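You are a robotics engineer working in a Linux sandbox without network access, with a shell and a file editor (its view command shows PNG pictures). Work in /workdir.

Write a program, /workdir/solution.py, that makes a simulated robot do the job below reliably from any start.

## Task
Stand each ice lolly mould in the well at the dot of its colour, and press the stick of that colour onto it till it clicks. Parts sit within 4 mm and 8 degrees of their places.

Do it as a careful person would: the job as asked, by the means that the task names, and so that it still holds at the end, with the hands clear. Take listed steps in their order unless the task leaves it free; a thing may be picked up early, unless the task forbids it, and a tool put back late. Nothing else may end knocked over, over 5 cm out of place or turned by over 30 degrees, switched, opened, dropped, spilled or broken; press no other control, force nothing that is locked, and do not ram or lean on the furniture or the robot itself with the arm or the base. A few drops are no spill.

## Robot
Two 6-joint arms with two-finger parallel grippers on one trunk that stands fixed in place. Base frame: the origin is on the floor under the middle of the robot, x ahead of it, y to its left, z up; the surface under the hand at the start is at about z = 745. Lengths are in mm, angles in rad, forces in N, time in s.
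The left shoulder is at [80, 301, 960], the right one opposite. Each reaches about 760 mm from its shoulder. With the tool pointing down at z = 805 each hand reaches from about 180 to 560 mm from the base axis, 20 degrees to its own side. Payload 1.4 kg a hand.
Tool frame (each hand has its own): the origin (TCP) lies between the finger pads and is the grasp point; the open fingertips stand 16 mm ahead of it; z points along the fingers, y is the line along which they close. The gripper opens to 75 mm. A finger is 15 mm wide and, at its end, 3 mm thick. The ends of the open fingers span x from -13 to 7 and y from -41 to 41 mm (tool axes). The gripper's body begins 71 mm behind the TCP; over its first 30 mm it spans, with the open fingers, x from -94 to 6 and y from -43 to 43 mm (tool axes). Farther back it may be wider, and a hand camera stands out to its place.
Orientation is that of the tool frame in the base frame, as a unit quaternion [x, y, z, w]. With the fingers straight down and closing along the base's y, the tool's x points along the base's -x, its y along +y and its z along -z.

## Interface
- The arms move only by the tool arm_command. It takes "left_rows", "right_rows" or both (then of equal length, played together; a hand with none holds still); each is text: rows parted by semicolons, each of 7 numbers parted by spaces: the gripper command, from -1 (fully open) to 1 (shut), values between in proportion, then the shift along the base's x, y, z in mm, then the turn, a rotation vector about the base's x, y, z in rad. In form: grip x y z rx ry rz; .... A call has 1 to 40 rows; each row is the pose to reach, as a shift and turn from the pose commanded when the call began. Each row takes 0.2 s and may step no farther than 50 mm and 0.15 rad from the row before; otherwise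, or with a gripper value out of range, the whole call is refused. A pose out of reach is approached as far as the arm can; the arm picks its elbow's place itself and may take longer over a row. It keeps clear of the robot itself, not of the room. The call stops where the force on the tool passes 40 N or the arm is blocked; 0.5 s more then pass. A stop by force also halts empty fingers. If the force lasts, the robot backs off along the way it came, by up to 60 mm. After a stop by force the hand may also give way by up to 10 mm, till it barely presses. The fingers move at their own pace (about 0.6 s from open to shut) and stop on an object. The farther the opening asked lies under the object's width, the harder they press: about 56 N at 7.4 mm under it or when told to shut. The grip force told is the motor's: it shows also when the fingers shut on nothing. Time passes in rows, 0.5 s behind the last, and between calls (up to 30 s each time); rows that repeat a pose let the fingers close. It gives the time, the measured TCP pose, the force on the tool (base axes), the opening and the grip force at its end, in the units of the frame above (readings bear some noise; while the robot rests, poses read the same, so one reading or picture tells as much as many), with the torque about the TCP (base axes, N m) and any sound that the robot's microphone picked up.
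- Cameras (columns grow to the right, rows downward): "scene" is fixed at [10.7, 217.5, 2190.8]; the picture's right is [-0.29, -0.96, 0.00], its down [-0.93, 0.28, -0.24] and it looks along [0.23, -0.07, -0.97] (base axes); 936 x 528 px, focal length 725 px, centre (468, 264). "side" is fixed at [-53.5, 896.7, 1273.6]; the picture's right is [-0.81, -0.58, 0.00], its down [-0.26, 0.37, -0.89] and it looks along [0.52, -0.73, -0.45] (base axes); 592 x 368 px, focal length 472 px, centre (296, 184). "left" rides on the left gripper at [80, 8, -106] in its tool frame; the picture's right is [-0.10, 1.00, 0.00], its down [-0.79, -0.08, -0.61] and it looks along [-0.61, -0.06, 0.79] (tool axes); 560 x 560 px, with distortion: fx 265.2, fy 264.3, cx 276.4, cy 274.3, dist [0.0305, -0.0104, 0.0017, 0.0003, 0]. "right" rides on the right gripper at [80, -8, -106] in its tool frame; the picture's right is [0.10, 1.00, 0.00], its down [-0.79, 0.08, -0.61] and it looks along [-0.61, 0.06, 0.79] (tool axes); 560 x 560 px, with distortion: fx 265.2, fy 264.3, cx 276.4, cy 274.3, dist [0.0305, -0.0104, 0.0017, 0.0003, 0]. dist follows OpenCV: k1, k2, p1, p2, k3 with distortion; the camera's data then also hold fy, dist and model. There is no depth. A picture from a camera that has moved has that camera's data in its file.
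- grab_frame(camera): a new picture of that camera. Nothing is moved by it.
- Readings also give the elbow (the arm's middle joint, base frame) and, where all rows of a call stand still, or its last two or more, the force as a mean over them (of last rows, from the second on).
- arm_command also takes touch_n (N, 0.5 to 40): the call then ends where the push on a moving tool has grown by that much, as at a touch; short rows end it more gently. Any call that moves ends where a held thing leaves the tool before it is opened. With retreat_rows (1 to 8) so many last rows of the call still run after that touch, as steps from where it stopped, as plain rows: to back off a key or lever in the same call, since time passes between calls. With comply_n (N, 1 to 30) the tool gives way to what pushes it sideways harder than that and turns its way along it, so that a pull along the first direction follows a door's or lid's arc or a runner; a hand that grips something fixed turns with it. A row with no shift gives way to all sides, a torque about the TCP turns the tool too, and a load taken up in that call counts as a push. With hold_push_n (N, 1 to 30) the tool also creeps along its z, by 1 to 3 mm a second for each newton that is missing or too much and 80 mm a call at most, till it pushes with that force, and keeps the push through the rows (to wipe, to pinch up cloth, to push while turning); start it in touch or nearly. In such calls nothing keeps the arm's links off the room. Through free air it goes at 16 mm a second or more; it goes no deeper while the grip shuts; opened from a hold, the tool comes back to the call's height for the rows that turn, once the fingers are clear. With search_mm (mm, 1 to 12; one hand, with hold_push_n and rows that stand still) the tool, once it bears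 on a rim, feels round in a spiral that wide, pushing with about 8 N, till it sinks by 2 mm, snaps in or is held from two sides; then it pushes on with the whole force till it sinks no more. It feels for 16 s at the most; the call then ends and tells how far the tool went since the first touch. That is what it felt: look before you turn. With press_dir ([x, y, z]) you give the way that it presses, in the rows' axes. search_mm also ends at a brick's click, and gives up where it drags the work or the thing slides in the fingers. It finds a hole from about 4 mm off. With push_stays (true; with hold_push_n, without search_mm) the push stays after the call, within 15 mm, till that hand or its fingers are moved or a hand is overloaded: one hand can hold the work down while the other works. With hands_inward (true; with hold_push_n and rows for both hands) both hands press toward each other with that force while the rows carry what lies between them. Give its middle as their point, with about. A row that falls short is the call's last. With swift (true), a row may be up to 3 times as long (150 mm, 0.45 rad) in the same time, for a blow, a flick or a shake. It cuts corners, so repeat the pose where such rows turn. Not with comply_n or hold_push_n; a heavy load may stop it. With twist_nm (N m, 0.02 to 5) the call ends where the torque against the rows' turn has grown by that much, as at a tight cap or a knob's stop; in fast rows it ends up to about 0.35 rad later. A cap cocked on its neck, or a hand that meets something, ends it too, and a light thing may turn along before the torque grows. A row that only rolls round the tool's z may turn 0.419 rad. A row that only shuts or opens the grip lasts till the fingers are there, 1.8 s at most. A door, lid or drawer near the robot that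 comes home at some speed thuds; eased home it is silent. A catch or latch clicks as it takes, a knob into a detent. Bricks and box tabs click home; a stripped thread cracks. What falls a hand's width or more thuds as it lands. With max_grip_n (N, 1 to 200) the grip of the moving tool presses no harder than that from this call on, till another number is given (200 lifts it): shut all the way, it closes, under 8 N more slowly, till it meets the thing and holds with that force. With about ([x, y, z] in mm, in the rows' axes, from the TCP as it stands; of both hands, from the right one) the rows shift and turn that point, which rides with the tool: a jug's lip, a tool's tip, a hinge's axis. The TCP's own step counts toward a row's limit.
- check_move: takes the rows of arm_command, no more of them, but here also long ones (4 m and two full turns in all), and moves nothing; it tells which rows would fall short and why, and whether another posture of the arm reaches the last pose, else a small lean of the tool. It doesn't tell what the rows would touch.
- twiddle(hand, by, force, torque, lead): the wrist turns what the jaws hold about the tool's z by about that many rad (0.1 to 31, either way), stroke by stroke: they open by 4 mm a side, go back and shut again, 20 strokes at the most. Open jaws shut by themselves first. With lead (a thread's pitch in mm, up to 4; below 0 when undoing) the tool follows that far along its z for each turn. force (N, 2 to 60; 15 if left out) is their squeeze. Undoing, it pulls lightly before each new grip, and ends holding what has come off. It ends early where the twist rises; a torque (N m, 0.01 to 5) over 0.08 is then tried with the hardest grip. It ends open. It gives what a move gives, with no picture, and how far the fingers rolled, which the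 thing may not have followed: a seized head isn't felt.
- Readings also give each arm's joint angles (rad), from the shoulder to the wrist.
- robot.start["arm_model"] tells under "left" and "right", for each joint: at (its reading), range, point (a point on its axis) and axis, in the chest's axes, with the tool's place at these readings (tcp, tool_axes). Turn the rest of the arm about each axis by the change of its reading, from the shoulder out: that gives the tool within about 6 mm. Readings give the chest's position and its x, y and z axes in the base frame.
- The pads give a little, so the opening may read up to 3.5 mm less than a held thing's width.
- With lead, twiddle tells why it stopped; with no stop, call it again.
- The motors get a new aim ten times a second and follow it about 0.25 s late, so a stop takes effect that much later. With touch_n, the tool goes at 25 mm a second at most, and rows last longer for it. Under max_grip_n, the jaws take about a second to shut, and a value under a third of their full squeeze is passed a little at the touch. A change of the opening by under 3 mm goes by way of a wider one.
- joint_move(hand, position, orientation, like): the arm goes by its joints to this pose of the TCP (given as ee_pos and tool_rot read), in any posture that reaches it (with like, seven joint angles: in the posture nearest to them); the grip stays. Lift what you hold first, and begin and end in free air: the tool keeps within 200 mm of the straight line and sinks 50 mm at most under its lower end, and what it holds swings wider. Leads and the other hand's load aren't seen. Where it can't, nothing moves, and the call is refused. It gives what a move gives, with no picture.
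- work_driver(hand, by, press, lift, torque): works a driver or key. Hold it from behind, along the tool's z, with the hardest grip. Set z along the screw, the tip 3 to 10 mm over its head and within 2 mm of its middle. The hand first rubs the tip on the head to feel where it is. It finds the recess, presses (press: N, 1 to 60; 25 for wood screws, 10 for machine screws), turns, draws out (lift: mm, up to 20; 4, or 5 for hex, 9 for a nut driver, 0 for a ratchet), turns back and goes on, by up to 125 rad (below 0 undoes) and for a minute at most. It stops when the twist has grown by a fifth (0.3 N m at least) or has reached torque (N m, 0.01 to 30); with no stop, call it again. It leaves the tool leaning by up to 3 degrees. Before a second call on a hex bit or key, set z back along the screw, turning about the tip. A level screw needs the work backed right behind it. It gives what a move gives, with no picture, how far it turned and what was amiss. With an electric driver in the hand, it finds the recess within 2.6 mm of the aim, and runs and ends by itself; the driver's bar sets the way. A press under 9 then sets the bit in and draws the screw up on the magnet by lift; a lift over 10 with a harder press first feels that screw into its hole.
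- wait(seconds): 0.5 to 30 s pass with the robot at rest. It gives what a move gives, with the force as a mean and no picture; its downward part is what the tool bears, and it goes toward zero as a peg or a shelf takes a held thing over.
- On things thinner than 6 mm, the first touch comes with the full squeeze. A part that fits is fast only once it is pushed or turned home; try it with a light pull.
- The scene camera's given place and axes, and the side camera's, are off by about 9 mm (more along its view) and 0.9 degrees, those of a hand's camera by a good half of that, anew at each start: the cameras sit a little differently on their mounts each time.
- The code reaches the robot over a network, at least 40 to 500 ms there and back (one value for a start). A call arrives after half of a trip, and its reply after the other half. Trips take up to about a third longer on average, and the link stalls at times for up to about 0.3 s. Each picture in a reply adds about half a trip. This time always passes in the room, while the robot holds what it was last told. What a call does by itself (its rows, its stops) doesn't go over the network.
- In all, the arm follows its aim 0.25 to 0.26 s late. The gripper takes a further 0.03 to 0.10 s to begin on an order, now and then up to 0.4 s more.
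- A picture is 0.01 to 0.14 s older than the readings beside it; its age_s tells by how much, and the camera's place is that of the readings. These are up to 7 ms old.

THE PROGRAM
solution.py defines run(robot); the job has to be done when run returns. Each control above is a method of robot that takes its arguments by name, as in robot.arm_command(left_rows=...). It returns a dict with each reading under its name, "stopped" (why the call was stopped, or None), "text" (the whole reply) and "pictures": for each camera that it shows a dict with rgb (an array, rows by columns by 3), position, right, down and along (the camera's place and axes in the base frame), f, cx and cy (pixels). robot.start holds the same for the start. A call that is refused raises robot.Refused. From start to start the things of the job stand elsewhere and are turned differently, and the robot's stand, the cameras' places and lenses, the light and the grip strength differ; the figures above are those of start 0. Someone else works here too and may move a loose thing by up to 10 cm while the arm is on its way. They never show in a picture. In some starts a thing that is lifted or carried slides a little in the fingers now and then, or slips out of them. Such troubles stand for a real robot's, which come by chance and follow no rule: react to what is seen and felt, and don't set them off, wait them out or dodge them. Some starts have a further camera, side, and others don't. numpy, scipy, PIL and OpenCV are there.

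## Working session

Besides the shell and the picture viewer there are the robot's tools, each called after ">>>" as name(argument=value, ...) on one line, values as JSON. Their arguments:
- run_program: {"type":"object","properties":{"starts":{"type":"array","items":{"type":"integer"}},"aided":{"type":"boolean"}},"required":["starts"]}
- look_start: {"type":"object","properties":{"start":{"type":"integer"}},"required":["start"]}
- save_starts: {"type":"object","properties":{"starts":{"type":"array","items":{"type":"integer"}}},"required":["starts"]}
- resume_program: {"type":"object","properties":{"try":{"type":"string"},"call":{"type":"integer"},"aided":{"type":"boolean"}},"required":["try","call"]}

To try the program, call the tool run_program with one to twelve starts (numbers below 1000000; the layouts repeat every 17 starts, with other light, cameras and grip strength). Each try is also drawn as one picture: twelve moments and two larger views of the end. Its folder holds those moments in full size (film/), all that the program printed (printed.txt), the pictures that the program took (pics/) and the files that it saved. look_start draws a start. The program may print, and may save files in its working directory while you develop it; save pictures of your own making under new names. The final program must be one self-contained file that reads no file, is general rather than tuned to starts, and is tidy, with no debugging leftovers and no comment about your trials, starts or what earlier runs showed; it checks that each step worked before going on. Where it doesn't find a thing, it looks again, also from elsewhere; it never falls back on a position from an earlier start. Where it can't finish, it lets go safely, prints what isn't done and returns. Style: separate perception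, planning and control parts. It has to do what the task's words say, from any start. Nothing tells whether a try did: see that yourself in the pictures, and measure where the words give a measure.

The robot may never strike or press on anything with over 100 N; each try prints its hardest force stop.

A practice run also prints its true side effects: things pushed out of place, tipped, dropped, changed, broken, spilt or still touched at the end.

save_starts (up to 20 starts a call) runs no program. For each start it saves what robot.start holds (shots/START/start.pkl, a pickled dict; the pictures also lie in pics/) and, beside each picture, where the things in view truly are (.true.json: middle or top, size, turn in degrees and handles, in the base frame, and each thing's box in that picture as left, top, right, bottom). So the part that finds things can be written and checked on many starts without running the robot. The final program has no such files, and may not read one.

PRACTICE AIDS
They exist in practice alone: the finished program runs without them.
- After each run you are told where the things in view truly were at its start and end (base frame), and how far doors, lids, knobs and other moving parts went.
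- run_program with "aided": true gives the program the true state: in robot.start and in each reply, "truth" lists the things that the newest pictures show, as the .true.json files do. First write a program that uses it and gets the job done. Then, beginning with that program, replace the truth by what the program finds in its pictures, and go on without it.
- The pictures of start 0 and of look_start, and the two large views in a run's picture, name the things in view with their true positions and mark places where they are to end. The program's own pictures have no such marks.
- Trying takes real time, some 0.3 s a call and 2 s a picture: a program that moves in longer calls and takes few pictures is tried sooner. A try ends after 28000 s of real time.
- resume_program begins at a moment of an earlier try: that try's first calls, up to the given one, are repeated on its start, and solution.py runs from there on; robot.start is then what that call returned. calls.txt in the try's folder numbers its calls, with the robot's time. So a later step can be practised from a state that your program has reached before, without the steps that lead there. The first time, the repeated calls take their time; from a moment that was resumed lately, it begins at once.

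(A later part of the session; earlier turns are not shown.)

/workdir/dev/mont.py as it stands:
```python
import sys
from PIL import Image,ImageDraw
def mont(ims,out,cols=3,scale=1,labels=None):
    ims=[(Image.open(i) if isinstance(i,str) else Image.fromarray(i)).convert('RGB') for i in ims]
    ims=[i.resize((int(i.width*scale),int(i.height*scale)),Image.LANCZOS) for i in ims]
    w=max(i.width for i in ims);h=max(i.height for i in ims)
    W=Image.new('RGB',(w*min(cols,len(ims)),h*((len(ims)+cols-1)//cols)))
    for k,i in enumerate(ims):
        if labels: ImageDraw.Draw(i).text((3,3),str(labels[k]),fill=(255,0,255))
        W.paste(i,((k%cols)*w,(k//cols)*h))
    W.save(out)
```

```bash
cd /workdir; cat tr.sh; ./tr.sh 025_start4 0 | cut -c1-200 | tail -150
```

```text
#!/bin/bash
# tr.sh RUN [from-call] : condensed trace
for d in /workdir/runs/$1*; do echo "== $d"; awk -v n=${2:-0} '{c=substr($1,2)+0; if(c>=n || $1 !~ /^\[/) print}' $d/trace.txt | grep -v -e '-- step' | grep -E "${3:-.}" | sed 's/| lost: \[\]//' | cut -c1-${4:-190}; done
[265 t540 r928]   !! None snap
[265 t540 r928]    push 11 F [-0.5 -0.4 10.4] off [ 1.2 -0.9  0.2]
[269 t545 r938]   look left yellow mould:True 0.8mm 0.9d; yellow stick:True 1.1mm 1.1d 
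[270 t545 r941]   look right yellow mould:True 0.9mm 0.3d; yellow stick:True 0.8mm 0.5d 
[270 t545 r941]   HOME yellow stick [0.3 0.4 0.6] true [488.0, 71.0, 819.0] tilt 0
[270 t545 r946] PICK green stick right h4 ah9 mis-14/6 sp18 c8.5 total 8.8 least 1.5 tooltilt 60 at [ 434. -106.  768.] tilt 100 true [420.0, -98.0, 768.0] tilt 100
[273 t564 r966]   look right green stick:True 3.4mm 0.5d 
[273 t564 r967]   adjusted h4 ah9 mis-13/6 sp16 c3.7
[276 t568 r972]   look right green stick:True 1.8mm 0.3d 
[279 t572 r977]   settle 6.1->1.0 in 3
[281 t574 r981]   look right green stick:True 0.6mm 0.2d 
[281 t574 r981]   settle 0.7->0.7 in 0
[282 t575 r983]   took gap 2.8 of 3.6 F [ 0.3 -0.3  1.8]
[283 t575 r985]   look right green stick:None 0.0mm 0.0d 
[284 t575 r988]   find_held 1.03
[284 t575 r988]   lift 0.4
[286 t583 r1001]   look right green stick:True 19.9mm 14.5d 
[286 t583 r1001] HANDOVER green stick from right h0 ah6 mis-0/-0 sp20 c0.9 cost 5.3
[289 t593 r1018]   look left green stick:True 3.3mm 1.0d 
[291 t595 r1023]   look left green stick:True 2.5mm 0.7d 
[292 t597 r1027]   settle 0.8->0.9 in 0
[293 t598 r1029]   took gap 10.7 of 10.6 F [ 0.8 -0.9  0.1]
[298 t608 r1049]   look left green stick:True 4.1mm 6.0d 
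[298 t608 r1050] HANDOVER green stick from left h4 ah4 mis-0/-0 sp20 c0.5 cost 8.1
[302 t622 r1075]   look right green stick:True 8.0mm 10.9d 
[304 t624 r1081]   look right green stick:True 0.6mm 0.5d 
[305 t627 r1085]   settle 1.2->1.2 in 0
[306 t628 r1087]   took gap 2.8 of 3.6 F [-0.3  0.6  0.6]
[311 t638 r1107]   look right green stick:True 0.5mm 0.9d 
[311 t638 r1107] HANDOVER green stick from right h0 ah6 mis-0/-0 sp20 c0.9 cost 4.3
[315 t647 r1124]   look left green stick:True 2.3mm 0.3d 
[317 t649 r1129]   look left green stick:True 1.0mm 0.2d 
[319 t653 r1134]   settle 2.2->1.4 in 1
[320 t654 r1136]   took gap 11.1 of 10.6 F [ 0.9 -1.5  0. ]
[324 t661 r1149]   look left green stick:True 0.8mm 2.0d 
[324 t661 r1149] SEAT green stick left tooltilt 14
[325 t667 r1157]   vantage right[ 480.9 -158.2  914.2]
[328 t675 r1175]   look left green mould:True 1.3mm 0.2d; green stick:True 0.3mm 0.1d; relerr [0.1 0.5 1.7] 
[329 t675 r1177]   look right green mould:True 2.6mm 0.4d; green stick:True 1.6mm 0.2d; relerr [0.5 0.5 0.8] 
[330 t679 r1182]    glide F [ 0.4 -0.4  0.5] off [ 2.2 37.2  0.3]
[331 t679 r1184]   look left green mould:True 1.4mm 0.2d; green stick:True 0.5mm 0.6d; relerr [ 0.1 -0.3 -0.8] 
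[332 t679 r1187]   look right green mould:True 0.3mm 0.0d; green stick:True 0.4mm 0.3d; relerr [ 0.1 -0.2 -0.6] 
[335 t683 r1197]   settle 6.5->1.4 in 3
[336 t685 r1201]    push -0 F [0.8 0.  2.7] off [ 1.7 24.7  0.5]
[337 t687 r1205]    push 2 F [ 0.2 -0.8  6.7] off [ 1.  23.7  0.5]
[338 t688 r1209]    push 5 F [0.1 0.1 8.2] off [ 0.7 17.8  0.6]
[339 t690 r1214]    push 6 F [-0.8  1.5  7.2] off [0.6 8.3 0.6]
[340 t692 r1218]    push 8 F [-0.4 -0.7  8. ] off [0.2 3.6 0.3]
[341 t693 r1222]   !! None snap
[341 t693 r1222]    push 11 F [ 0.5 -0.3 10.7] off [ 1.2 -0.8  0.5]
[345 t698 r1232]   look left green mould:True 0.3mm 1.2d; green stick:True 1.4mm 1.8d 
[346 t698 r1234]   look right green mould:None 0.1mm 0.8d; green stick:True 1.2mm 1.3d 
[346 t698 r1234]   HOME green stick [0.2 0.3 1. ] true [482.0, 117.0, 818.0] tilt 0
[346 t698 r1239] PICK blue stick right h4 ah3 mis0/0 sp14 c5.3 total 5.3 least 1.5 tooltilt 9 at [330. -16. 769.] tilt 107 true [316.0, -10.0, 769.0] tilt 108
[349 t712 r1254]   look right blue stick:True 2.7mm 0.3d 
[349 t712 r1255]   adjusted h4 ah3 mis0/0 sp14 c0.6
[351 t714 r1259]   look right blue stick:True 0.9mm 0.1d 
[352 t715 r1260]   settle 4.4->1.5 in 1
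[354 t717 r1264]   look right blue stick:True 0.8mm 0.1d 
[354 t717 r1264]   settle 1.3->1.3 in 0
[355 t718 r1266]   took gap 2.9 of 3.6 F [0.1 0.5 1.5]
[356 t718 r1268]   look right blue stick:True 0.7mm 1.1d 
[356 t718 r1268]   lift 0.0
[358 t721 r1275]   look right blue stick:True 0.2mm 0.4d 
[358 t721 r1275] HANDOVER blue stick from right h0 ah5 mis-0/0 sp20 c0.8 cost 4.3
[363 t740 r1310]   look left blue stick:True 2.3mm 0.6d 
[365 t742 r1316]   look left blue stick:True 0.4mm 0.4d 
[366 t744 r1319]   settle 0.7->0.7 in 0
[367 t745 r1321]   took gap 11.2 of 10.6 F [-0.4  0.7  0.7]
[371 t753 r1336]   look left blue stick:True 0.6mm 3.0d 
[371 t753 r1336] SEAT blue stick left tooltilt 12
[372 t758 r1345]   vantage right[433.2 -98.  899.9]
[375 t765 r1359]   look left blue mould:True 1.4mm 0.2d; blue stick:True 1.6mm 0.2d; relerr [-0.4  0.9  2.1] 
[376 t765 r1362]   look right blue mould:True 2.8mm 0.2d; blue stick:True 3.0mm 0.3d; relerr [0.8 0.9 0.9] 
[377 t769 r1368]    glide F [-0.2 -0.5  0.3] off [ 0.3 36.7  0.3]
[378 t769 r1371]   look left blue mould:True 1.7mm 0.2d; blue stick:True 1.0mm 2.4d; relerr [-1.3  1.2  0.7] 
[379 t769 r1375]   look right blue mould:True 0.3mm 0.1d; blue stick:True 1.4mm 1.8d; relerr [ 0.1  1.3 -0.4] 
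[382 t773 r1385]   settle 5.9->2.5 in 3
[383 t775 r1389]    push -0 F [ 0.8 -0.8  0.6] off [ 2.6 16.6  1.1]
[384 t777 r1394]    push 2 F [0.8 0.3 0.1] off [4.9 8.9 1.2]
[385 t778 r1398]    push 5 F [-1.4  0.3  3.8] off [3.7 6.  1.3]
[386 t780 r1403]    push 6 F [-1.   0.4  6.2] off [3.7 5.6 1.3]
[387 t782 r1408]    push 8 F [-1.6  1.4 10.3] off [3.6 5.1 1.4]
[388 t783 r1412]    push 11 F [-1.7  1.  12.4] off [3.8 4.9 1.7]
[389 t785 r1417]    push 14 F [-1.3  0.8 13.9] off [4.1 4.5 2.1]
[390 t786 r1422]    push 18 F [-1.   0.  21.2] off [4.5 4.  2.4]
[391 t788 r1427]    push 23 F [-2.2  0.1 24.2] off [4.1 3.6 2.7]
[392 t790 r1431]    push 29 F [-1.5  0.1 28.1] off [ 7.5 -2.2  3.7]
[396 t794 r1443]   look left blue mould:True 1.1mm 0.4d; blue stick:True 6.7mm 4.3d 
[397 t794 r1446]   look right blue mould:True 0.3mm 0.1d; blue stick:True 1.8mm 4.0d 
[397 t794 r1446] TROUBLE the blue stick doesn't sit right
[397 t794 r1452] PICK blue stick left h0 ah3 mis2/0 sp16 c0.7 total 0.7 least 1.5 tooltilt 19 at [493. 155. 820.] tilt 4 true [476.0, 162.0, 820.0] tilt 4
[401 t809 r1467]   look left blue stick:True 2.1mm 1.7d 
[401 t809 r1468]   adjusted h0 ah3 mis2/0 sp16 c0.3
[403 t812 r1471]   look left blue stick:True 0.9mm 0.6d 
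[406 t817 r1476]   settle 2.8->1.4 in 2
[407 t818 r1478]   took gap 11.1 of 10.6 F [-0.8  0.2 -0.2]
[407 t818 r1478] SEAT blue stick left tooltilt 15
[407 t818 r1478]   vantage right[ 534.7 -125.8  920. ]
[410 t826 r1502]   look left blue mould:True 0.8mm 0.1d; blue stick:True 1.1mm 3.2d; relerr [-2. -0.  1.] 
[411 t826 r1506]   look right blue mould:None 1.3mm 0.2d; blue stick:None 1.1mm 0.2d; relerr [-2. -0.  1.] 
[412 t829 r1511]    push 5 F [-1.1  0.4  2.6] off [3.2 2.3 0.4]
[413 t831 r1515]    push 6 F [-0.4  0.5  5.3] off [2.9 2.  0.5]
[414 t832 r1519]   !! None snap
[414 t832 r1519]    push 8 F [-1.8  0.7  8.6] off [3.3 1.4 0.8]
[418 t837 r1529]   look left blue mould:True 0.7mm 0.4d; blue stick:True 0.6mm 0.9d 
[419 t837 r1532]   look right blue mould:None 0.5mm 1.2d; blue stick:True 2.2mm 1.5d 
[419 t837 r1532]   HOME blue stick [0.2 0.8 1.4] true [476.0, 162.0, 820.0] tilt 3
[419 t837 r1533] EASING orange stick
[419 t837 r1534]   easing False
[419 t837 r1534] PICK orange stick right h4 ah12 mis22/-0 sp18 c9.7 total 9.7 least 1.5 tooltilt 65 at [ 727. -264.  761.] tilt 106 true [716.0, -251.0, 762.0] tilt 106
[423 t852 r1549]   look right orange stick:True 2.3mm 0.7d 
[423 t852 r1550]   adjusted h4 ah12 mis22/0 sp18 c3.6
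[425 t854 r1553]   look right orange stick:True 0.6mm 0.4d 
[426 t856 r1555]   settle 4.8->1.8 in 1
[428 t858 r1558]   look right orange stick:True 0.8mm 0.5d 
[428 t858 r1558]   settle 1.1->1.2 in 0
[429 t859 r1559]   took gap 2.6 of 3.6 F [ 0.2 -0.5  1. ]
[430 t859 r1561]   look right orange stick:True 3.2mm 1.9d 
[430 t859 r1561]   lift 0.0
[432 t862 r1567]   look right orange stick:True 1.3mm 0.5d 
[432 t862 r1567] HANDOVER orange stick from right h0 ah6 mis0/-0 sp20 c1.9 cost 5.6
[436 t875 r1586]   look left orange stick:True 1.5mm 1.4d 
[438 t877 r1590]   look left orange stick:True 0.9mm 0.7d 
[440 t880 r1595]   settle 2.9->1.5 in 1
[441 t881 r1597]   took gap 11.1 of 10.6 F [-0.5  0.5  0.2]
[445 t889 r1612]   look left orange stick:True 0.9mm 0.9d 
[445 t889 r1612] SEAT orange stick left tooltilt 31
[446 t895 r1620]   vantage right[ 435.9 -246.   933. ]
[449 t904 r1635]   look left orange mould:True 1.5mm 0.2d; orange stick:True 0.2mm 0.1d; relerr [-0.3 -0.3  0.6] 
[450 t904 r1638]   look right orange mould:True 2.3mm 0.3d; orange stick:True 2.3mm 0.2d; relerr [-0.5 -0.2  0.4] 
[451 t907 r1642]    glide F [0.1 0.6 0.3] off [ 2.1 38.2  0.4]
[452 t907 r1644]   look left orange mould:True 0.9mm 0.1d; orange stick:True 1.1mm 0.4d; relerr [ 0.1  0.6 -0. ] 
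[453 t907 r1647]   look right orange mould:True 0.2mm 0.0d; orange stick:True 0.2mm 0.0d; relerr [-0.2  0.6  0.1] 
[454 t910 r1651]   settle 7.2->1.5 in 1
[455 t911 r1654]    push -0 F [ 0.9 -1.3  3.5] off [ 1.7 25.1  0.5]
[456 t913 r1658]    push 2 F [-1.6  0.8  5.7] off [ 2.4 23.4  0.4]
[457 t915 r1661]    push 5 F [-0.9 -0.3  6.3] off [ 1.  18.6  0.6]
[458 t916 r1665]    push 6 F [-0.8  1.5  7.3] off [1.5 8.2 0.4]
[459 t918 r1668]    push 8 F [ 0.1 -0.9  6.6] off [0.8 3.5 0.3]
[460 t919 r1672]   !! None snap
[460 t919 r1672]    push 11 F [ 0.   0.7 10.1] off [ 1.  -1.2  0.3]
[464 t924 r1681]   look left orange mould:True 0.9mm 0.8d; orange stick:True 0.6mm 1.2d 
[465 t924 r1683]   look right orange mould:True 0.4mm 0.1d; orange stick:True 0.3mm 0.3d 
[465 t924 r1683]   HOME orange stick [0.3 0.2 0.9] true [493.0, 25.0, 819.0] tilt 0
[469 t940 r1698]   look scene  
[470 t940 r1699]   look side  
[470 t940 r1700]   vantage right[292.4 -86.6 842. ]
[473 t948 r1707]   look right stand:True 1.6mm 0.4d 
[475 t956 r1713] END cpu 135 rss 613 []
```

```bash
cd /workdir; ls runs/025_start4 runs/025_start4/film; cat runs/025_start4/printed.txt; cat dev/moves.py; cat ov.py; cat ovz.py
```

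```text
runs/025_start4:
calls.txt
ck0.pkl
ck106.pkl
ck117.pkl
ck135.pkl
ck145.pkl
ck162.pkl
ck172.pkl
ck178.pkl
ck185.pkl
ck194.pkl
ck202.pkl
ck22.pkl
ck222.pkl
ck235.pkl
ck249.pkl
ck270.pkl
ck286.pkl
ck298.pkl
ck311.pkl
ck324.pkl
ck33.pkl
ck346.pkl
ck358.pkl
ck371.pkl
ck397.pkl
ck407.pkl
ck419.pkl
ck432.pkl
ck445.pkl
ck465.pkl
ck47.pkl
ck473.pkl
ck61.pkl
ck76.pkl
ck89.pkl
film
film.png
log.pkl
ov
pics
printed.txt
solution.py
st
trace.txt

runs/025_start4/film:
00_0s.png
01_36s.png
02_88s.png
03_134s.png
04_170s.png
05_244s.png
06_313s.png
07_435s.png
08_542s.png
09_753s.png
10_881s.png
11_956s.png
Trouble: the blue stick doesn't sit right
All five moulds stand in their wells, with their sticks clicked on.
"""moves.py RUN: when things moved (truth)"""
import sys,glob
sys.path.insert(0,'/workdir/dev')
import numpy as np
from logged import records
last={}
for n,(name,k,r) in enumerate(records(sys.argv[1])):
    for t in r.get('truth') or []:
        nm=t['name'];c=np.array(t['centre'])
        if name=='grab_frame':
            if nm in last and (np.linalg.norm(c-last[nm][1])>float(sys.argv[2]) or abs((t['yaw']-last[nm][2]+180)%360-180)>6) and (len(sys.argv)<4 or any(x in nm for x in sys.argv[3:])): print(last[nm][0],'->',n,nm,last[nm][1],last[nm][2],c,t['yaw'],t['tilt'])
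            last[nm]=(n,c,t['yaw'])
import sys,glob
sys.path.insert(0,'/workdir/dev')
from mont import mont
from PIL import Image
import numpy as np
d=glob.glob(f'/workdir/runs/{sys.argv[1]}*')[0];a=sys.argv[2:];crop=True
if a and a[0]=='full': crop=False;a=a[1:]
ims=[]
for n in a:
    im=np.array(Image.open(f'{d}/ov/{int(n):04d}.jpg'))
    if crop and im.shape[0]==840: top=im[:28,:560].copy();im=im[130:690,140:700].copy();im[:28]=top
    ims.append(im)
mont(ims,'/workdir/v/a.png',3 if crop else 2)
"""ovz.py RUN n:thing .. : zoomed raw+overlay around a thing (e.g. 260:gs)"""
import sys
sys.path.insert(0,'/workdir/dev')
import numpy as np,cv2,sol
from replay import look_state
from mont import mont
ims=[]
for a in sys.argv[2:]:
    n,c=a.split(':');w,v,focus=look_state(sys.argv[1],n)
    t=[t for t in w.parts+w.fixtures if (t.colour and t.colour[0]+t.kind[0]==c) or t.kind==c][0]
    info=[]
    ag=w.agrees
    def agrees(view,th,fit,cov):
        r=ag(view,th,fit,cov)
        if th is t:
            m=sol.to_vector(sol.inv(th.pose)@fit.pose);info.append('n%d s%.2f m%.0f f%.2f'%(fit.count,fit.support,m@np.linalg.solve(cov,m),w.overlap(view,th,fit.pose).filled if th.colour else 0))
        return r
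    w.agrees=agrees;seen=w.observe(v,focus)
    px=v.project(sol.carry(t.pose,t.shape.corners))[0];mid=(px.min(0)+px.max(0))/2;half=max(np.ptp(px,axis=0).max()*.7,35);z=210/half
    M=np.array([[z,0,210-z*mid[0]],[0,z,210-z*mid[1]]]);im=cv2.warpAffine((255*(v.rgb/255.)**.8).astype(np.uint8),M,(420,420),flags=cv2.INTER_CUBIC)
    for p in sol.Edges(v,t.shape,t.pose,t.colour,w.bodies(t)).pixels: cv2.circle(im,tuple(((p*z+M[:,2])*8).astype(int)),8,(255,255,255),-1,cv2.LINE_AA,3)
    o=w.overlap(v,t,t.pose) if t.colour else None
    for k,s in enumerate([f'{n} {v.camera} {t} {seen.get(t)} exp%.2f'%w.exposed(v,t)]+info+(['hit%.0f miss%.0f'%(o.hit,o.miss)] if o else [])): cv2.putText(im,s,(3,15+16*k),0,.5,(255,0,255),2)
    ims.append(im)
mont(ims,'/workdir/v/a.png',4)
```

```bash
cd /workdir; cat src/j_job.py src/i_skills.py
```

```text
# ======================================================================================
# The job
# ======================================================================================


class Job:
    """First the moulds, then the sticks; after any trouble it looks again and plans anew."""

    PATIENCE, MOST_STEPS = 12, 200

    def __init__(self, robot):
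        self.robot, self.skills = robot, Skills(robot)
        self.world, self.planner = self.skills.world, self.skills.planner
        self.tries, self.eased, self.raked, self.unfound = Counter(), Counter(), Counter(), set()
        self.part, self.far, self.aside, self.inspected = None, None, False, False

    def waiting(self):
        return [part for part in self.world.parts if not part.home and self.tries[part] < self.PATIENCE]

    def due(self):
        """The parts whose turn it is, those tried least first."""
        moulds = [part for part in self.waiting() if part.kind == "mould"]
        return sorted(moulds or [part for part in self.waiting() if self.world.twin(part).home], key=lambda part: self.tries[part] // 2)

    def choose(self, parts):
        """The next part to pick, its pick, and whether it only goes out of the way."""
        for effort in range(len(LEAST_GAPS)):
            options = []
            for part in parts:
                blockers = self.planner.in_the_way(part)
                target, aside = (blockers[0], True) if blockers else (part, False)
                if not target.sure:
                    return target, None, aside
                pick = self.planner.fetch(target, effort, aside)
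                if pick:
                    options.append((target, pick, aside))
                    if pick.cost < 9:
                        break
            if options:
                return min(options, key=lambda option: option[1].cost)
        self.tries[parts[0]] += 2
        return parts[0], None, False

    def search(self, part):
        self.part = part
        self.tries[part] += 1
        self.skills.search(part)
        if not part.found:
            self.unfound.add(part)
            raise Trouble(f"the {part} isn't found")
        self.unfound.discard(part)

    def fetch_rake(self, far):
        """Picks a part to draw a far one nearer with; False if none will do."""
        world = self.world
        self.raked[far] += 1
        found = self.planner.fetch_rake(far, [p for p in world.parts if p.sure and p is not far and not p.clicked and not world.riders(p)])
        if found:
            self.part, pick = found
            self.skills.pick(self.part, pick)
            self.far, self.aside = far, self.part.kind == "stick" and not world.twin(self.part).home
        return bool(found)

    def fetch_next(self):
        self.far, self.inspected = None, False
        if any(self.raked[part] < 4 and self.planner.too_far(part) and self.fetch_rake(part) for part in self.due()):
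            return
        self.part, pick, self.aside = self.choose(self.due())
        if self.part.sure and (pick is None or pick.cost > 9) and self.eased[self.part] <= self.tries[self.part]:
            self.eased[self.part] = self.tries[self.part] + 4
            if shifting := self.planner.easing(self.part):
                return self.skills.shift_rack(shifting)
        if pick:
            self.skills.pick(self.part, pick)
        else:
            self.search(self.part)

    def carry_on(self, part, hand):
        """The next step with a part that is in a hand."""
        skills, self.part = self.skills, part
        if self.tries[part] > self.PATIENCE + 2:
            return skills.set_down(part, hand)
        if not part.sure:
            return skills.examine(part, hand)
        far, self.far = self.far, None
        if far and (raking := self.planner.raking(far, part, hand, grasp_as_held(part, self.world.tools[hand].gap + 1)[None])):
            return skills.rake(far, part, hand, raking.way)
        move = self.planner.onward(part, hand, self.aside or self.tries[part] >= self.PATIENCE)
        if isinstance(move, Seating):
            skills.seat(part, hand, move.way)
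        elif isinstance(move, Handover):
            skills.hand_over(part, hand, move)
        else:
            self.tries[part] += 1
            skills.lay(part, hand, move) if move else skills.set_down(part, hand)

    def put_rack_back(self):
        self.part, self.inspected = self.world.rack, False
        self.tries[self.part] += 2
        if shifting := self.planner.restoring():
            self.skills.shift_rack(shifting)

    def step(self):
        """Does the next thing; False when nothing is left to do."""
        world, skills, self.part = self.world, self.skills, None
        for mould in world.moulds.values():
            if world.surveyed and not mould.home and not world.in_hand(mould):
                world.review(mould)
        if not world.surveyed:
            skills.survey()
        elif any(fixture.found and not fixture.sure for fixture in world.fixtures):
            skills.overview()
        elif doubted := [part for part in world.parts if part.home and not part.sure]:
            skills.recheck(world.moulds[doubted[0].colour])
        elif held := [(part, hand) for hand in HANDS for part in world.held(hand)]:
            self.carry_on(*held[0])
        elif lost := [part for part in self.waiting() if not part.sure and part not in self.unfound]:
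            self.search(lost[0])
        elif self.due():
            self.fetch_next()
        elif not self.inspected:
            self.inspected = True
            skills.overview()
            skills.confirm(world.stand)
        elif world.rack_astray() and self.tries[world.rack] < self.PATIENCE:
            self.put_rack_back()
        else:
            return False
        return True

    def attempt(self, action, *arguments):
        """Runs an action and gives its result; a trouble counts against the part in hand."""
        try:
            return action(*arguments)
        except (Trouble, self.robot.Refused) as trouble:
            print(f"Trouble: {trouble}")
            self.tries[self.part] += 1
            return True

    def run(self):
        for _ in range(self.MOST_STEPS):
            if not self.attempt(self.step) or self.tries[None] > self.PATIENCE:
                break
        for hand in HANDS:
            for part in self.world.held(hand):
                self.attempt(self.skills.set_down, part, hand)
            self.attempt(self.skills.park, hand)
        undone = [str(part) for part in self.world.parts if not part.home] + ["putting the rack back"] * int(self.world.rack_astray())
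        print("Not done: " + ", ".join(undone) if undone else "All five moulds stand in their wells, with their sticks clicked on.")


def run(robot):
    Job(robot).run()
# ======================================================================================
# Control: skills, each of which checks by sight and touch that it worked
# ======================================================================================

# Tool poses from which a hand's camera looks over the table: place, then yaw, tilt and roll in degrees.
SURVEY = {"left": (((400, 480, 950), 20, 10, 20), ((450, 330, 930), -20, 20, 10), ((380, 180, 940), 0, 15, -35), ((420, 40, 940), -35, 25, -15)),
          "right": (((400, -350, 950), 10, 10, 0), ((470, -200, 930), 40, 25, -10), ((350, -80, 940), 0, 20, 20), ((400, 50, 950), 35, 25, 0))}
# Steps of pressing a stick: height over its seat, and force.
PRESSING = ((20, 0), (14, 2), (8, 5), (0, 6), (0, 8), (0, 11), (0, 14), (0, 18), (0, 23), (0, 29))
FAST, SLOW, CREEP = 170.0, 50.0, 30.0
SHUT = 0.8


class Trouble(Exception):
    """A step did not go as planned."""


class Turned(Trouble):
    """A part is still in the fingers, but not as it was."""


class Moving:
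    """Moves of the arms."""

    def __init__(self, robot):
        self.world = World()
        self.planner = Planner(self.world)
        self.arms = Arms(robot, self.world)

    def moved(self, hand, completed):
        """Checks a move: a held part has to sit in the fingers as before, and nothing may have stopped the arm."""
        gap, trouble = self.world.tools[hand].gap, None
        for part in self.world.held(hand):
            self.world.let_slide(part, 0.5, 0.8)
            if gap < SHUT:
                part.attach(None)
                part.found = part.sure = False
                self.arms.set_opening(hand, 12)
                raise Trouble(f"the {part} slipped out of the fingers")
            if abs(gap - part.width) > 2:
                part.width, part.sure, trouble = gap, False, Turned(f"the {part} has turned in the fingers")
        if not completed:
            raise Trouble(f"the {hand} arm was stopped: {self.arms.reply['stopped'] or 'out of reach'}")
        if trouble:
            raise trouble

    def travel(self, hand, goal, insist=True):
        """Goes through free air to some joint angles; the other arm makes way if need be."""
        tool = self.world.tools[hand]
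        if np.abs(tool.joints - goal).max() < 0.03:
            return
        for attempt in range(4):
            way = self.planner.route(hand, goal, max(tool.gap, self.arms.opening[hand]), cautious=attempt < 2)
            if way is not None:
                self.moved(hand, self.arms.follow(hand, way, FAST))
                return self.arms.anchor(hand)
            if attempt == 0 and insist:
                self.park(OTHER[hand])
        raise Trouble(f"the {hand} arm has no free way")

    def go(self, hand, T, alone=True):
        """Goes to a tool pose; to work there alone, the other arm is parked first."""
        if alone:
            self.park(OTHER[hand])
        self.travel(hand, inverse(hand, T)[0])

    def park(self, hand):
        self.travel(hand, (PARKED_LOADED if self.world.held(hand) else PARKED)[hand], insist=False)

    def glide(self, hand, *poses, speed=SLOW):
        self.moved(hand, self.arms.glide(hand, poses, speed))

    def open(self, hand, opening=OPEN):
        if abs(self.arms.opening[hand] - opening) > 1:
            self.arms.set_opening(hand, min(opening, OPEN))

    def withdraw(self, hand, opening, distance=STANDOFF):
        """Opens the fingers that far and draws them straight back."""
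        if np.linalg.norm(self.arms.force(hand)) > 4:
            self.arms.relax(hand)
        self.open(hand, opening)
        self.arms.glide(hand, [self.world.tools[hand].pose @ shift(z=-distance)], SLOW)


class Looking(Moving):
    """Taking pictures, and going where they show what is needed."""

    def __init__(self, robot):
        super().__init__(robot)
        self.fixed_cameras = [camera for camera in ("scene", "side") if camera in robot.start["pictures"]]
        for hand in HANDS:
            self.world.fit_fingers(self.world.view(hand, robot.start["pictures"][hand]))

    def look(self, camera, *focus):
        """Takes a picture and measures what it shows; gives the view and what was seen of each thing."""
        view = self.arms.look(camera)
        if camera in HANDS and self.world.tools[camera].gap > OPEN - 1.5:
            self.world.fit_fingers(view)
        return view, self.world.observe(view, focus)

    def sight(self, cameras, *things, needed=True):
        """Measures things with some cameras. None may be gone; if it is needed, one of the cameras has to show each."""
        results = [self.look(camera, *things)[1] for camera in cameras]
        for thing in things:
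            if needed and not any(seen.get(thing) for seen in results):
                thing.sure = False
        for thing in things:
            if not thing.sure:
                raise Trouble(f"the {thing} isn't seen where it was expected")

    def overview(self):
        """Looks from above with both arms out of the way, and finds the fixtures that aren't where they were."""
        world = self.world
        for hand in HANDS:
            self.park(hand)
        view, seen = self.look("scene") if world.stand.found else (self.arms.look("scene"), {})
        for fixture in world.fixtures:
            fixture.sure = bool(seen.get(fixture))
        world.find_fixtures(view)
        views = [view] + [self.look(camera)[0] for camera in self.fixed_cameras[1:]]
        for fixture in world.fixtures:
            fixture.sure = fixture.found
        return views

    def sweep(self):
        """Looks over the whole table with the cameras of the free hands."""
        views = []
        for hand in (h for h in HANDS if not self.world.held(h)):
            self.open(hand)
            for place, *angles in SURVEY[hand]:
                yaw, tilt, roll = rad(angles)
                self.go(hand, tool_pose(place, yaw, tilt) @ turn(2, roll))
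                views.append(self.look(hand)[0])
                self.world.find_fixtures(views[-1], only_unknown=True)
            self.park(hand)
        return views

    def survey(self):
        world = self.world
        views = self.overview() + self.sweep()
        if not world.stand.found:
            raise Trouble("the stand isn't found")
        for colour in COLOURS:
            world.find_parts([world.aim(view) for view in views], [world.moulds[colour], world.sticks[colour]])
        world.surveyed = True

    def near_look(self, thing, views):
        """Takes a picture of a thing from near by and from another side than the given views."""
        vantage = self.planner.vantage(thing, [view.pose[:3, 3] for view in views if view.camera in HANDS][-2:])
        if vantage is None:
            raise Trouble(f"there is no near look at the {thing}")
        self.travel(*vantage)
        self.open(vantage[0])
        return self.look(vantage[0], thing)

    def confirm(self, thing):
        """Looks from near by, from one side after the other: True if a thing is there, False if it is gone, None if unclear."""
        views, result = [], None
        while result is None and len(views) < 3:
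            view, seen = self.near_look(thing, views)
            views, result = views + [view], seen[thing]
        return result

    def lies_flat(self, fixture):
        """Whether a near look shows a fixture lying on the table, if not just where it was."""
        if not self.confirm(fixture):
            self.world.find_fixture(self.arms.look("scene"), fixture)
            fixture.sure = bool(self.confirm(fixture))
        return fixture.sure

    def recheck(self, mould):
        """Looks again at a mould that was home, and at the stand, which may have been moved with it."""
        for part in (mould, *self.world.riders(mould)):
            part.sure = True
        if self.confirm(mould) is False:
            self.overview()
            mould.sure = self.confirm(mould) is not False
            self.world.review(mould)
        for stick in self.world.riders(mould):
            stick.sure = True

    def search(self, part):
        """Finds a part anew: from above, then from near by, and all over the table if need be."""
        world, swept = self.world, False
        parts = [p for p in (part, world.twin(part)) if p is part or not (p.sure or p.home or world.in_hand(p))]
        views = self.overview()
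        for count in range(5):
            world.find_parts([world.aim(view) for view in views], parts)
            if part.sure and count > 1 or swept and not part.found:
                break
            if part.found:
                views.append(self.near_look(part, views)[0])
            else:
                views, swept = views + self.sweep(), True
        part.sure = part.found

    def examine(self, part, hand):
        """Finds anew how a held part sits in the fingers, with the other hand's camera too if need be."""
        world = self.world
        holds = holds_at(part, world.tools[hand].gap)
        views = [self.arms.look(hand)]
        if not world.find_held(views, part, holds):
            self.go(hand, tool_pose((370, 40 * SIDE[hand], 900), -0.9 * SIDE[hand], 0.7))
            views = [self.look(hand)[0]]
            for _ in range(2):
                views.append(self.near_look(part, views)[0])
                if world.find_held([world.aim(view) for view in views], part, holds):
                    break
        part.sure = True


class Skills(Looking):
    """Handling the parts."""

    def stand_off(self, part, hand, grasp, alone=True):
        """Goes to where a grasp's straight approach begins, with the fingers as far open as it wants them."""
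        self.arms.opening[hand] = grasp["opening"]
        self.go(hand, part.pose @ grasp["pose"] @ shift(z=-STANDOFF), alone)

    def close_in(self, part, hand, grasp, careful):
        """From the standoff, brings the fingers round a part under the eye of their camera."""
        tool = self.world.tools[hand]
        self.open(hand, grasp["opening"])
        self.glide(hand, part.pose @ grasp["pose"] @ shift(z=-26))
        self.sight([hand], part, needed=False)
        if careful:
            self.arms.settle(hand, part.pose @ grasp["pose"] @ shift(z=-22), 1.5, tries=3)
        self.glide(hand, part.pose @ grasp["pose"] @ shift(z=-14), part.pose @ grasp["pose"], speed=CREEP)
        if careful:
            self.sight([hand], part, needed=False)
        if apart(tool.pose, part.pose @ grasp["pose"])[0] > 7 or self.arms.settle(hand, part.pose @ grasp["pose"], 1.8, tries=6) > 5:
            raise Trouble(f"the fingers don't get round the {part}")

    def take(self, part, hand, grasp):
        """Shuts the fingers, which draw the part to their middle and turn it square to them."""
        tool = self.world.tools[hand]
        self.arms.set_opening(hand, 0)
        if not SHUT < tool.gap < grasp["opening"] - 4:
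            raise Trouble(f"the fingers have missed the {part}")
        local = inv(grasp["held"] @ from_vector(to_vector(inv(part.pose @ grasp["pose"]) @ tool.pose) * (1, 0, 1, 0, 1, 0)))
        askew = to_vector(grasp["held"] @ inv(grasp["pose"]))
        part.reset(local, sliding(local, 2, 4, 0.4) + 0.6 * np.outer(askew, askew), tool)
        part.width, part.home, part.sure = tool.gap, False, abs(tool.gap + 1 - grasp["width"]) < 3.5

    def let_go(self, part, hand, parent=None, spare=SPARE):
        part.attach(parent)
        part.loosen(spread(1.5, 3))
        self.withdraw(hand, self.world.tools[hand].gap + 1.5 + spare)

    def set_down(self, part, hand):
        """Lets a part go right where it is, as low as it gets."""
        try:
            if not self.world.entered(part):
                self.glide(hand, self.planner.way_down(part, hand))
        finally:
            self.let_go(part, hand)
            part.sure = False

    def draw_out(self, part, hand, slack):
        """Lifts a part that was just taken; if a fixture has come up with it, it goes back down."""
        world, tool = self.world, self.world.tools[hand]
        start, lift = tool.pose, self.planner.lift(part, hand, tool.pose, part.local, tool.gap, slack, 10)
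        if lift is None or lift[1] > 6:
            raise Trouble(f"the {part} can't be drawn out")
        near = [fixture for fixture in (world.stand, world.rack) if world.touching(part, fixture, 15)]
        with suppress(Turned):
            self.glide(hand, *lift[0], speed=CREEP if lift[1] > 0.3 else SLOW)
        seen = self.look(hand, part)[1]
        part.sure = part.sure and bool(seen[part])
        for fixture in near:
            if (lift[1] > 0.5 or seen.get(fixture) is False) and not self.lies_flat(fixture):
                self.glide(hand, *lift[0][-2::-1], start, speed=CREEP)
                raise Trouble(f"the {part} has caught on the {fixture}")

    def pick(self, part, plan):
        """Takes a part and lifts it, unless it already stands in its seat."""
        world, hand, tool = self.world, plan.hand, self.world.tools[plan.hand]
        known = [thing for thing in world.fixtures + world.parts if thing.sure]
        self.stand_off(part, hand, plan.grasp)
        if self.look(hand, part)[1][part] is None:
            part.sure = bool(self.confirm(part))
            if part.sure:
                self.stand_off(part, hand, plan.grasp)
        for thing in known:
            if not thing.sure:
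                raise Trouble(f"the {thing} isn't seen where it was")
        grasp = self.planner.adjust(part, plan)
        if grasp is None:
            raise Trouble(f"the {part} lies otherwise than planned for")
        stays, careful = world.plugged_in(part), plan.cost > 2.5
        self.planner.failures.append(part.pose @ grasp["pose"])
        if world.touching(part, world.rack, 60):
            world.note_rack()
        try:
            self.close_in(part, hand, grasp, careful)
            self.take(part, hand, grasp)
            if not part.sure or careful and not self.look(hand, part)[1][part]:
                world.find_held([self.arms.look(hand)], part, holds_at(part, tool.gap, 0.5 + 1.6 * (not part.sure)))
            if stays:
                part.sure = True
            else:
                self.draw_out(part, hand, 2.5 - plan.least)
        except Trouble:
            part.attach(None)
            part.sure = False
            self.withdraw(hand, grasp["opening"])
            raise
        self.planner.failures.pop()

    def shift_rack(self, move):
        """Carries the rack by one of its bridges; afterwards the rack and what lies in it have to be seen anew."""
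        world, rack, hand = self.world, self.world.rack, move.hand
        self.stand_off(rack, hand, move.grasp)
        self.sight([hand], rack, needed=False)
        world.note_rack()
        start, load = rack.pose, world.in_rack()
        try:
            self.close_in(rack, hand, move.grasp, False)
            self.take(rack, hand, move.grasp)
            if not rack.sure:
                raise Trouble("the rack isn't held by its bridge")
            self.glide(hand, *(move.way @ inv(rack.local)))
        finally:
            rack.reset(on_table(rack.pose), spread((8, 8, 0.3), (0.1, 0.1, 4)))
            for part in load:
                part.local = rack.pose @ inv(start) @ part.local
            for thing in (rack, *load):
                thing.sure = False
            self.withdraw(hand, move.grasp["opening"])

    def rake(self, far, part, hand, way):
        """Draws a far part nearer with a held one; afterwards it has to be seen anew."""
        self.go(hand, way[0])
        self.sight([hand], part, far, needed=False)
        far.sure = False
        self.glide(hand, *way[1:3], speed=CREEP)
        self.arms.settle(hand, way[2], 3.0, part.local, tries=2)
        self.glide(hand, *way[3:], speed=CREEP)
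        part.sure = bool(self.look(hand, part)[1][part])

    def hand_over(self, part, hand, move):
        taker, giver = OTHER[hand], self.world.tools[hand]
        self.go(hand, move.meeting @ inv(part.local))
        self.stand_off(part, taker, move.grasp, alone=False)
        try:
            self.sight([taker], part)
            self.close_in(part, taker, move.grasp, False)
            self.take(part, taker, move.grasp)
        except Trouble:
            self.withdraw(taker, move.grasp["opening"])
            raise
        self.withdraw(hand, giver.gap + 15)
        self.park(hand)
        self.moved(taker, True)
        part.sure = bool(self.look(taker, part)[1][part])

    def lay(self, part, hand, move):
        """Puts a held part down on a free spot."""
        self.go(hand, shift(z=50) @ move.place @ inv(part.local))
        self.sight([hand], part, needed=False)
        self.glide(hand, move.place @ inv(part.local))
        self.let_go(part, hand, spare=16)
        part.sure = bool(self.look(hand, part)[1][part])

    def seat(self, part, hand, way):
        """Carries a part over its seat and sets it there, while the other hand's camera watches from the side."""
        world = self.world
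        frame, local = world.seat(part)
        cameras = [hand]

        def over(height):
            return shift(z=height) @ frame.pose @ local @ way @ inv(part.local)

        def measure():
            world.let_slide(part, 2, 2.5)
            self.sight(cameras, frame, part, needed=False)

        if not world.entered(part):
            self.go(hand, over(ENTRY_HEIGHT[part.kind]))
        vantage = self.planner.vantage(part, carry(over(35), np.array([(300, 0, 0), (0, 0, -300)])), over(35))
        if vantage:
            self.arms.opening[vantage[0]] = OPEN
            self.travel(*vantage)
            cameras.append(vantage[0])
        measure()
        snaps = self.arms.snaps
        try:
            (self.stand_in_well if part.kind == "mould" else self.press_on)(part, hand, over, measure)
        except Trouble:
            if self.arms.snaps == snaps:
                raise
        self.let_go(part, hand, frame)
        part.clicked = part.kind == "stick" and self.arms.snaps > snaps
        self.check(part, cameras)

    def stand_in_well(self, mould, hand, over, measure):
        """Lowers a mould into its well; where its foot lands on the rim, it is raised and aimed anew."""
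        for _ in range(6):
            if not self.world.entered(mould):
                self.glide(hand, over(35))
                measure()
                self.arms.settle(hand, over(31), 1.2, mould.local, 0.3, 4)
                self.glide(hand, over(14), speed=CREEP)
            if self.world.off_seat(mould)[1] < 21:
                self.glide(hand, over(-3), speed=CREEP)
                if self.world.off_seat(mould)[1] < 6:
                    return
                break
        self.glide(hand, over(50))
        raise Trouble(f"the {mould} doesn't go into its well")

    def press_on(self, stick, hand, over, measure):
        """Lowers a stick's blade into its mould, and presses harder step by step till it clicks."""
        world, tool = self.world, self.world.tools[hand]
        if not world.entered(stick):
            self.glide(hand, over(64), over(36))
            measure()
            self.arms.settle(hand, over(31), 1.2, stick.local, 0.3, 3)
        snaps, aim = self.arms.snaps, np.zeros(3)
        for height, force in PRESSING:
            if height < world.off_seat(stick)[1] or force > 4:
                self.moved(hand, self.arms.push(hand, pose(p=aim) @ over(height), -force * UP))
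                aim += 0.5 * (over(height) - tool.pose)[:3, 3] * (1, 1, 0)
            if self.arms.snaps > snaps:
                break

    def check(self, part, cameras):
        """Looks whether a part that was let go sits on its seat."""
        world = self.world
        world.suppose_seated(part)
        if not any([self.look(camera, world.seat(part)[0], part)[1][part] for camera in cameras]):
            part.sure = bool(self.confirm(part))
        if not part.clicked and not world.review(part):
            raise Trouble(f"the {part} doesn't sit right")
```

```bash
cd /workdir; export OMP_NUM_THREADS=1 OPENBLAS_NUM_THREADS=1; python3 dev/moves.py 025_start4 0.9 blue | tail -12; rm -f v/a.png; python3 ovz.py 025_start4 396:bs 397:bs 418:bs 419:bs 450:bs 465:bs 473:bs 346:gs
```

```text
174 -> 178 blue lolly stick [ 760. -234.  843.] -57.0 [ 706. -240.  850.] -57.0 37
178 -> 181 blue lolly stick [ 706. -240.  850.] -57.0 [313.   3. 813.] -164.0 73
181 -> 185 blue lolly stick [313.   3. 813.] -164.0 [316. -10. 769.] -164.0 108
354 -> 356 blue lolly stick [316. -10. 769.] -164.0 [314. -11. 769.] -164.0 108
356 -> 358 blue lolly stick [314. -11. 769.] -164.0 [313. -12. 840.] -164.0 108
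358 -> 363 blue lolly stick [313. -12. 840.] -164.0 [305. -91. 873.] 11.0 48
371 -> 375 blue lolly stick [305. -91. 873.] 11.0 [477. 161. 918.] 99.0 1
376 -> 378 blue lolly stick [477. 161. 918.] 99.0 [477. 161. 855.] 99.0 1
379 -> 396 blue lolly mould [476. 163. 791.] 99.0 [476. 162. 791.] 97.0 0
379 -> 396 blue lolly stick [477. 161. 855.] 99.0 [476. 162. 820.] 97.0 4
403 -> 410 blue lolly stick [476. 162. 820.] 97.0 [476. 163. 820.] 98.0 4
411 -> 418 blue lolly stick [476. 163. 820.] 98.0 [476. 162. 820.] 98.0 3
```

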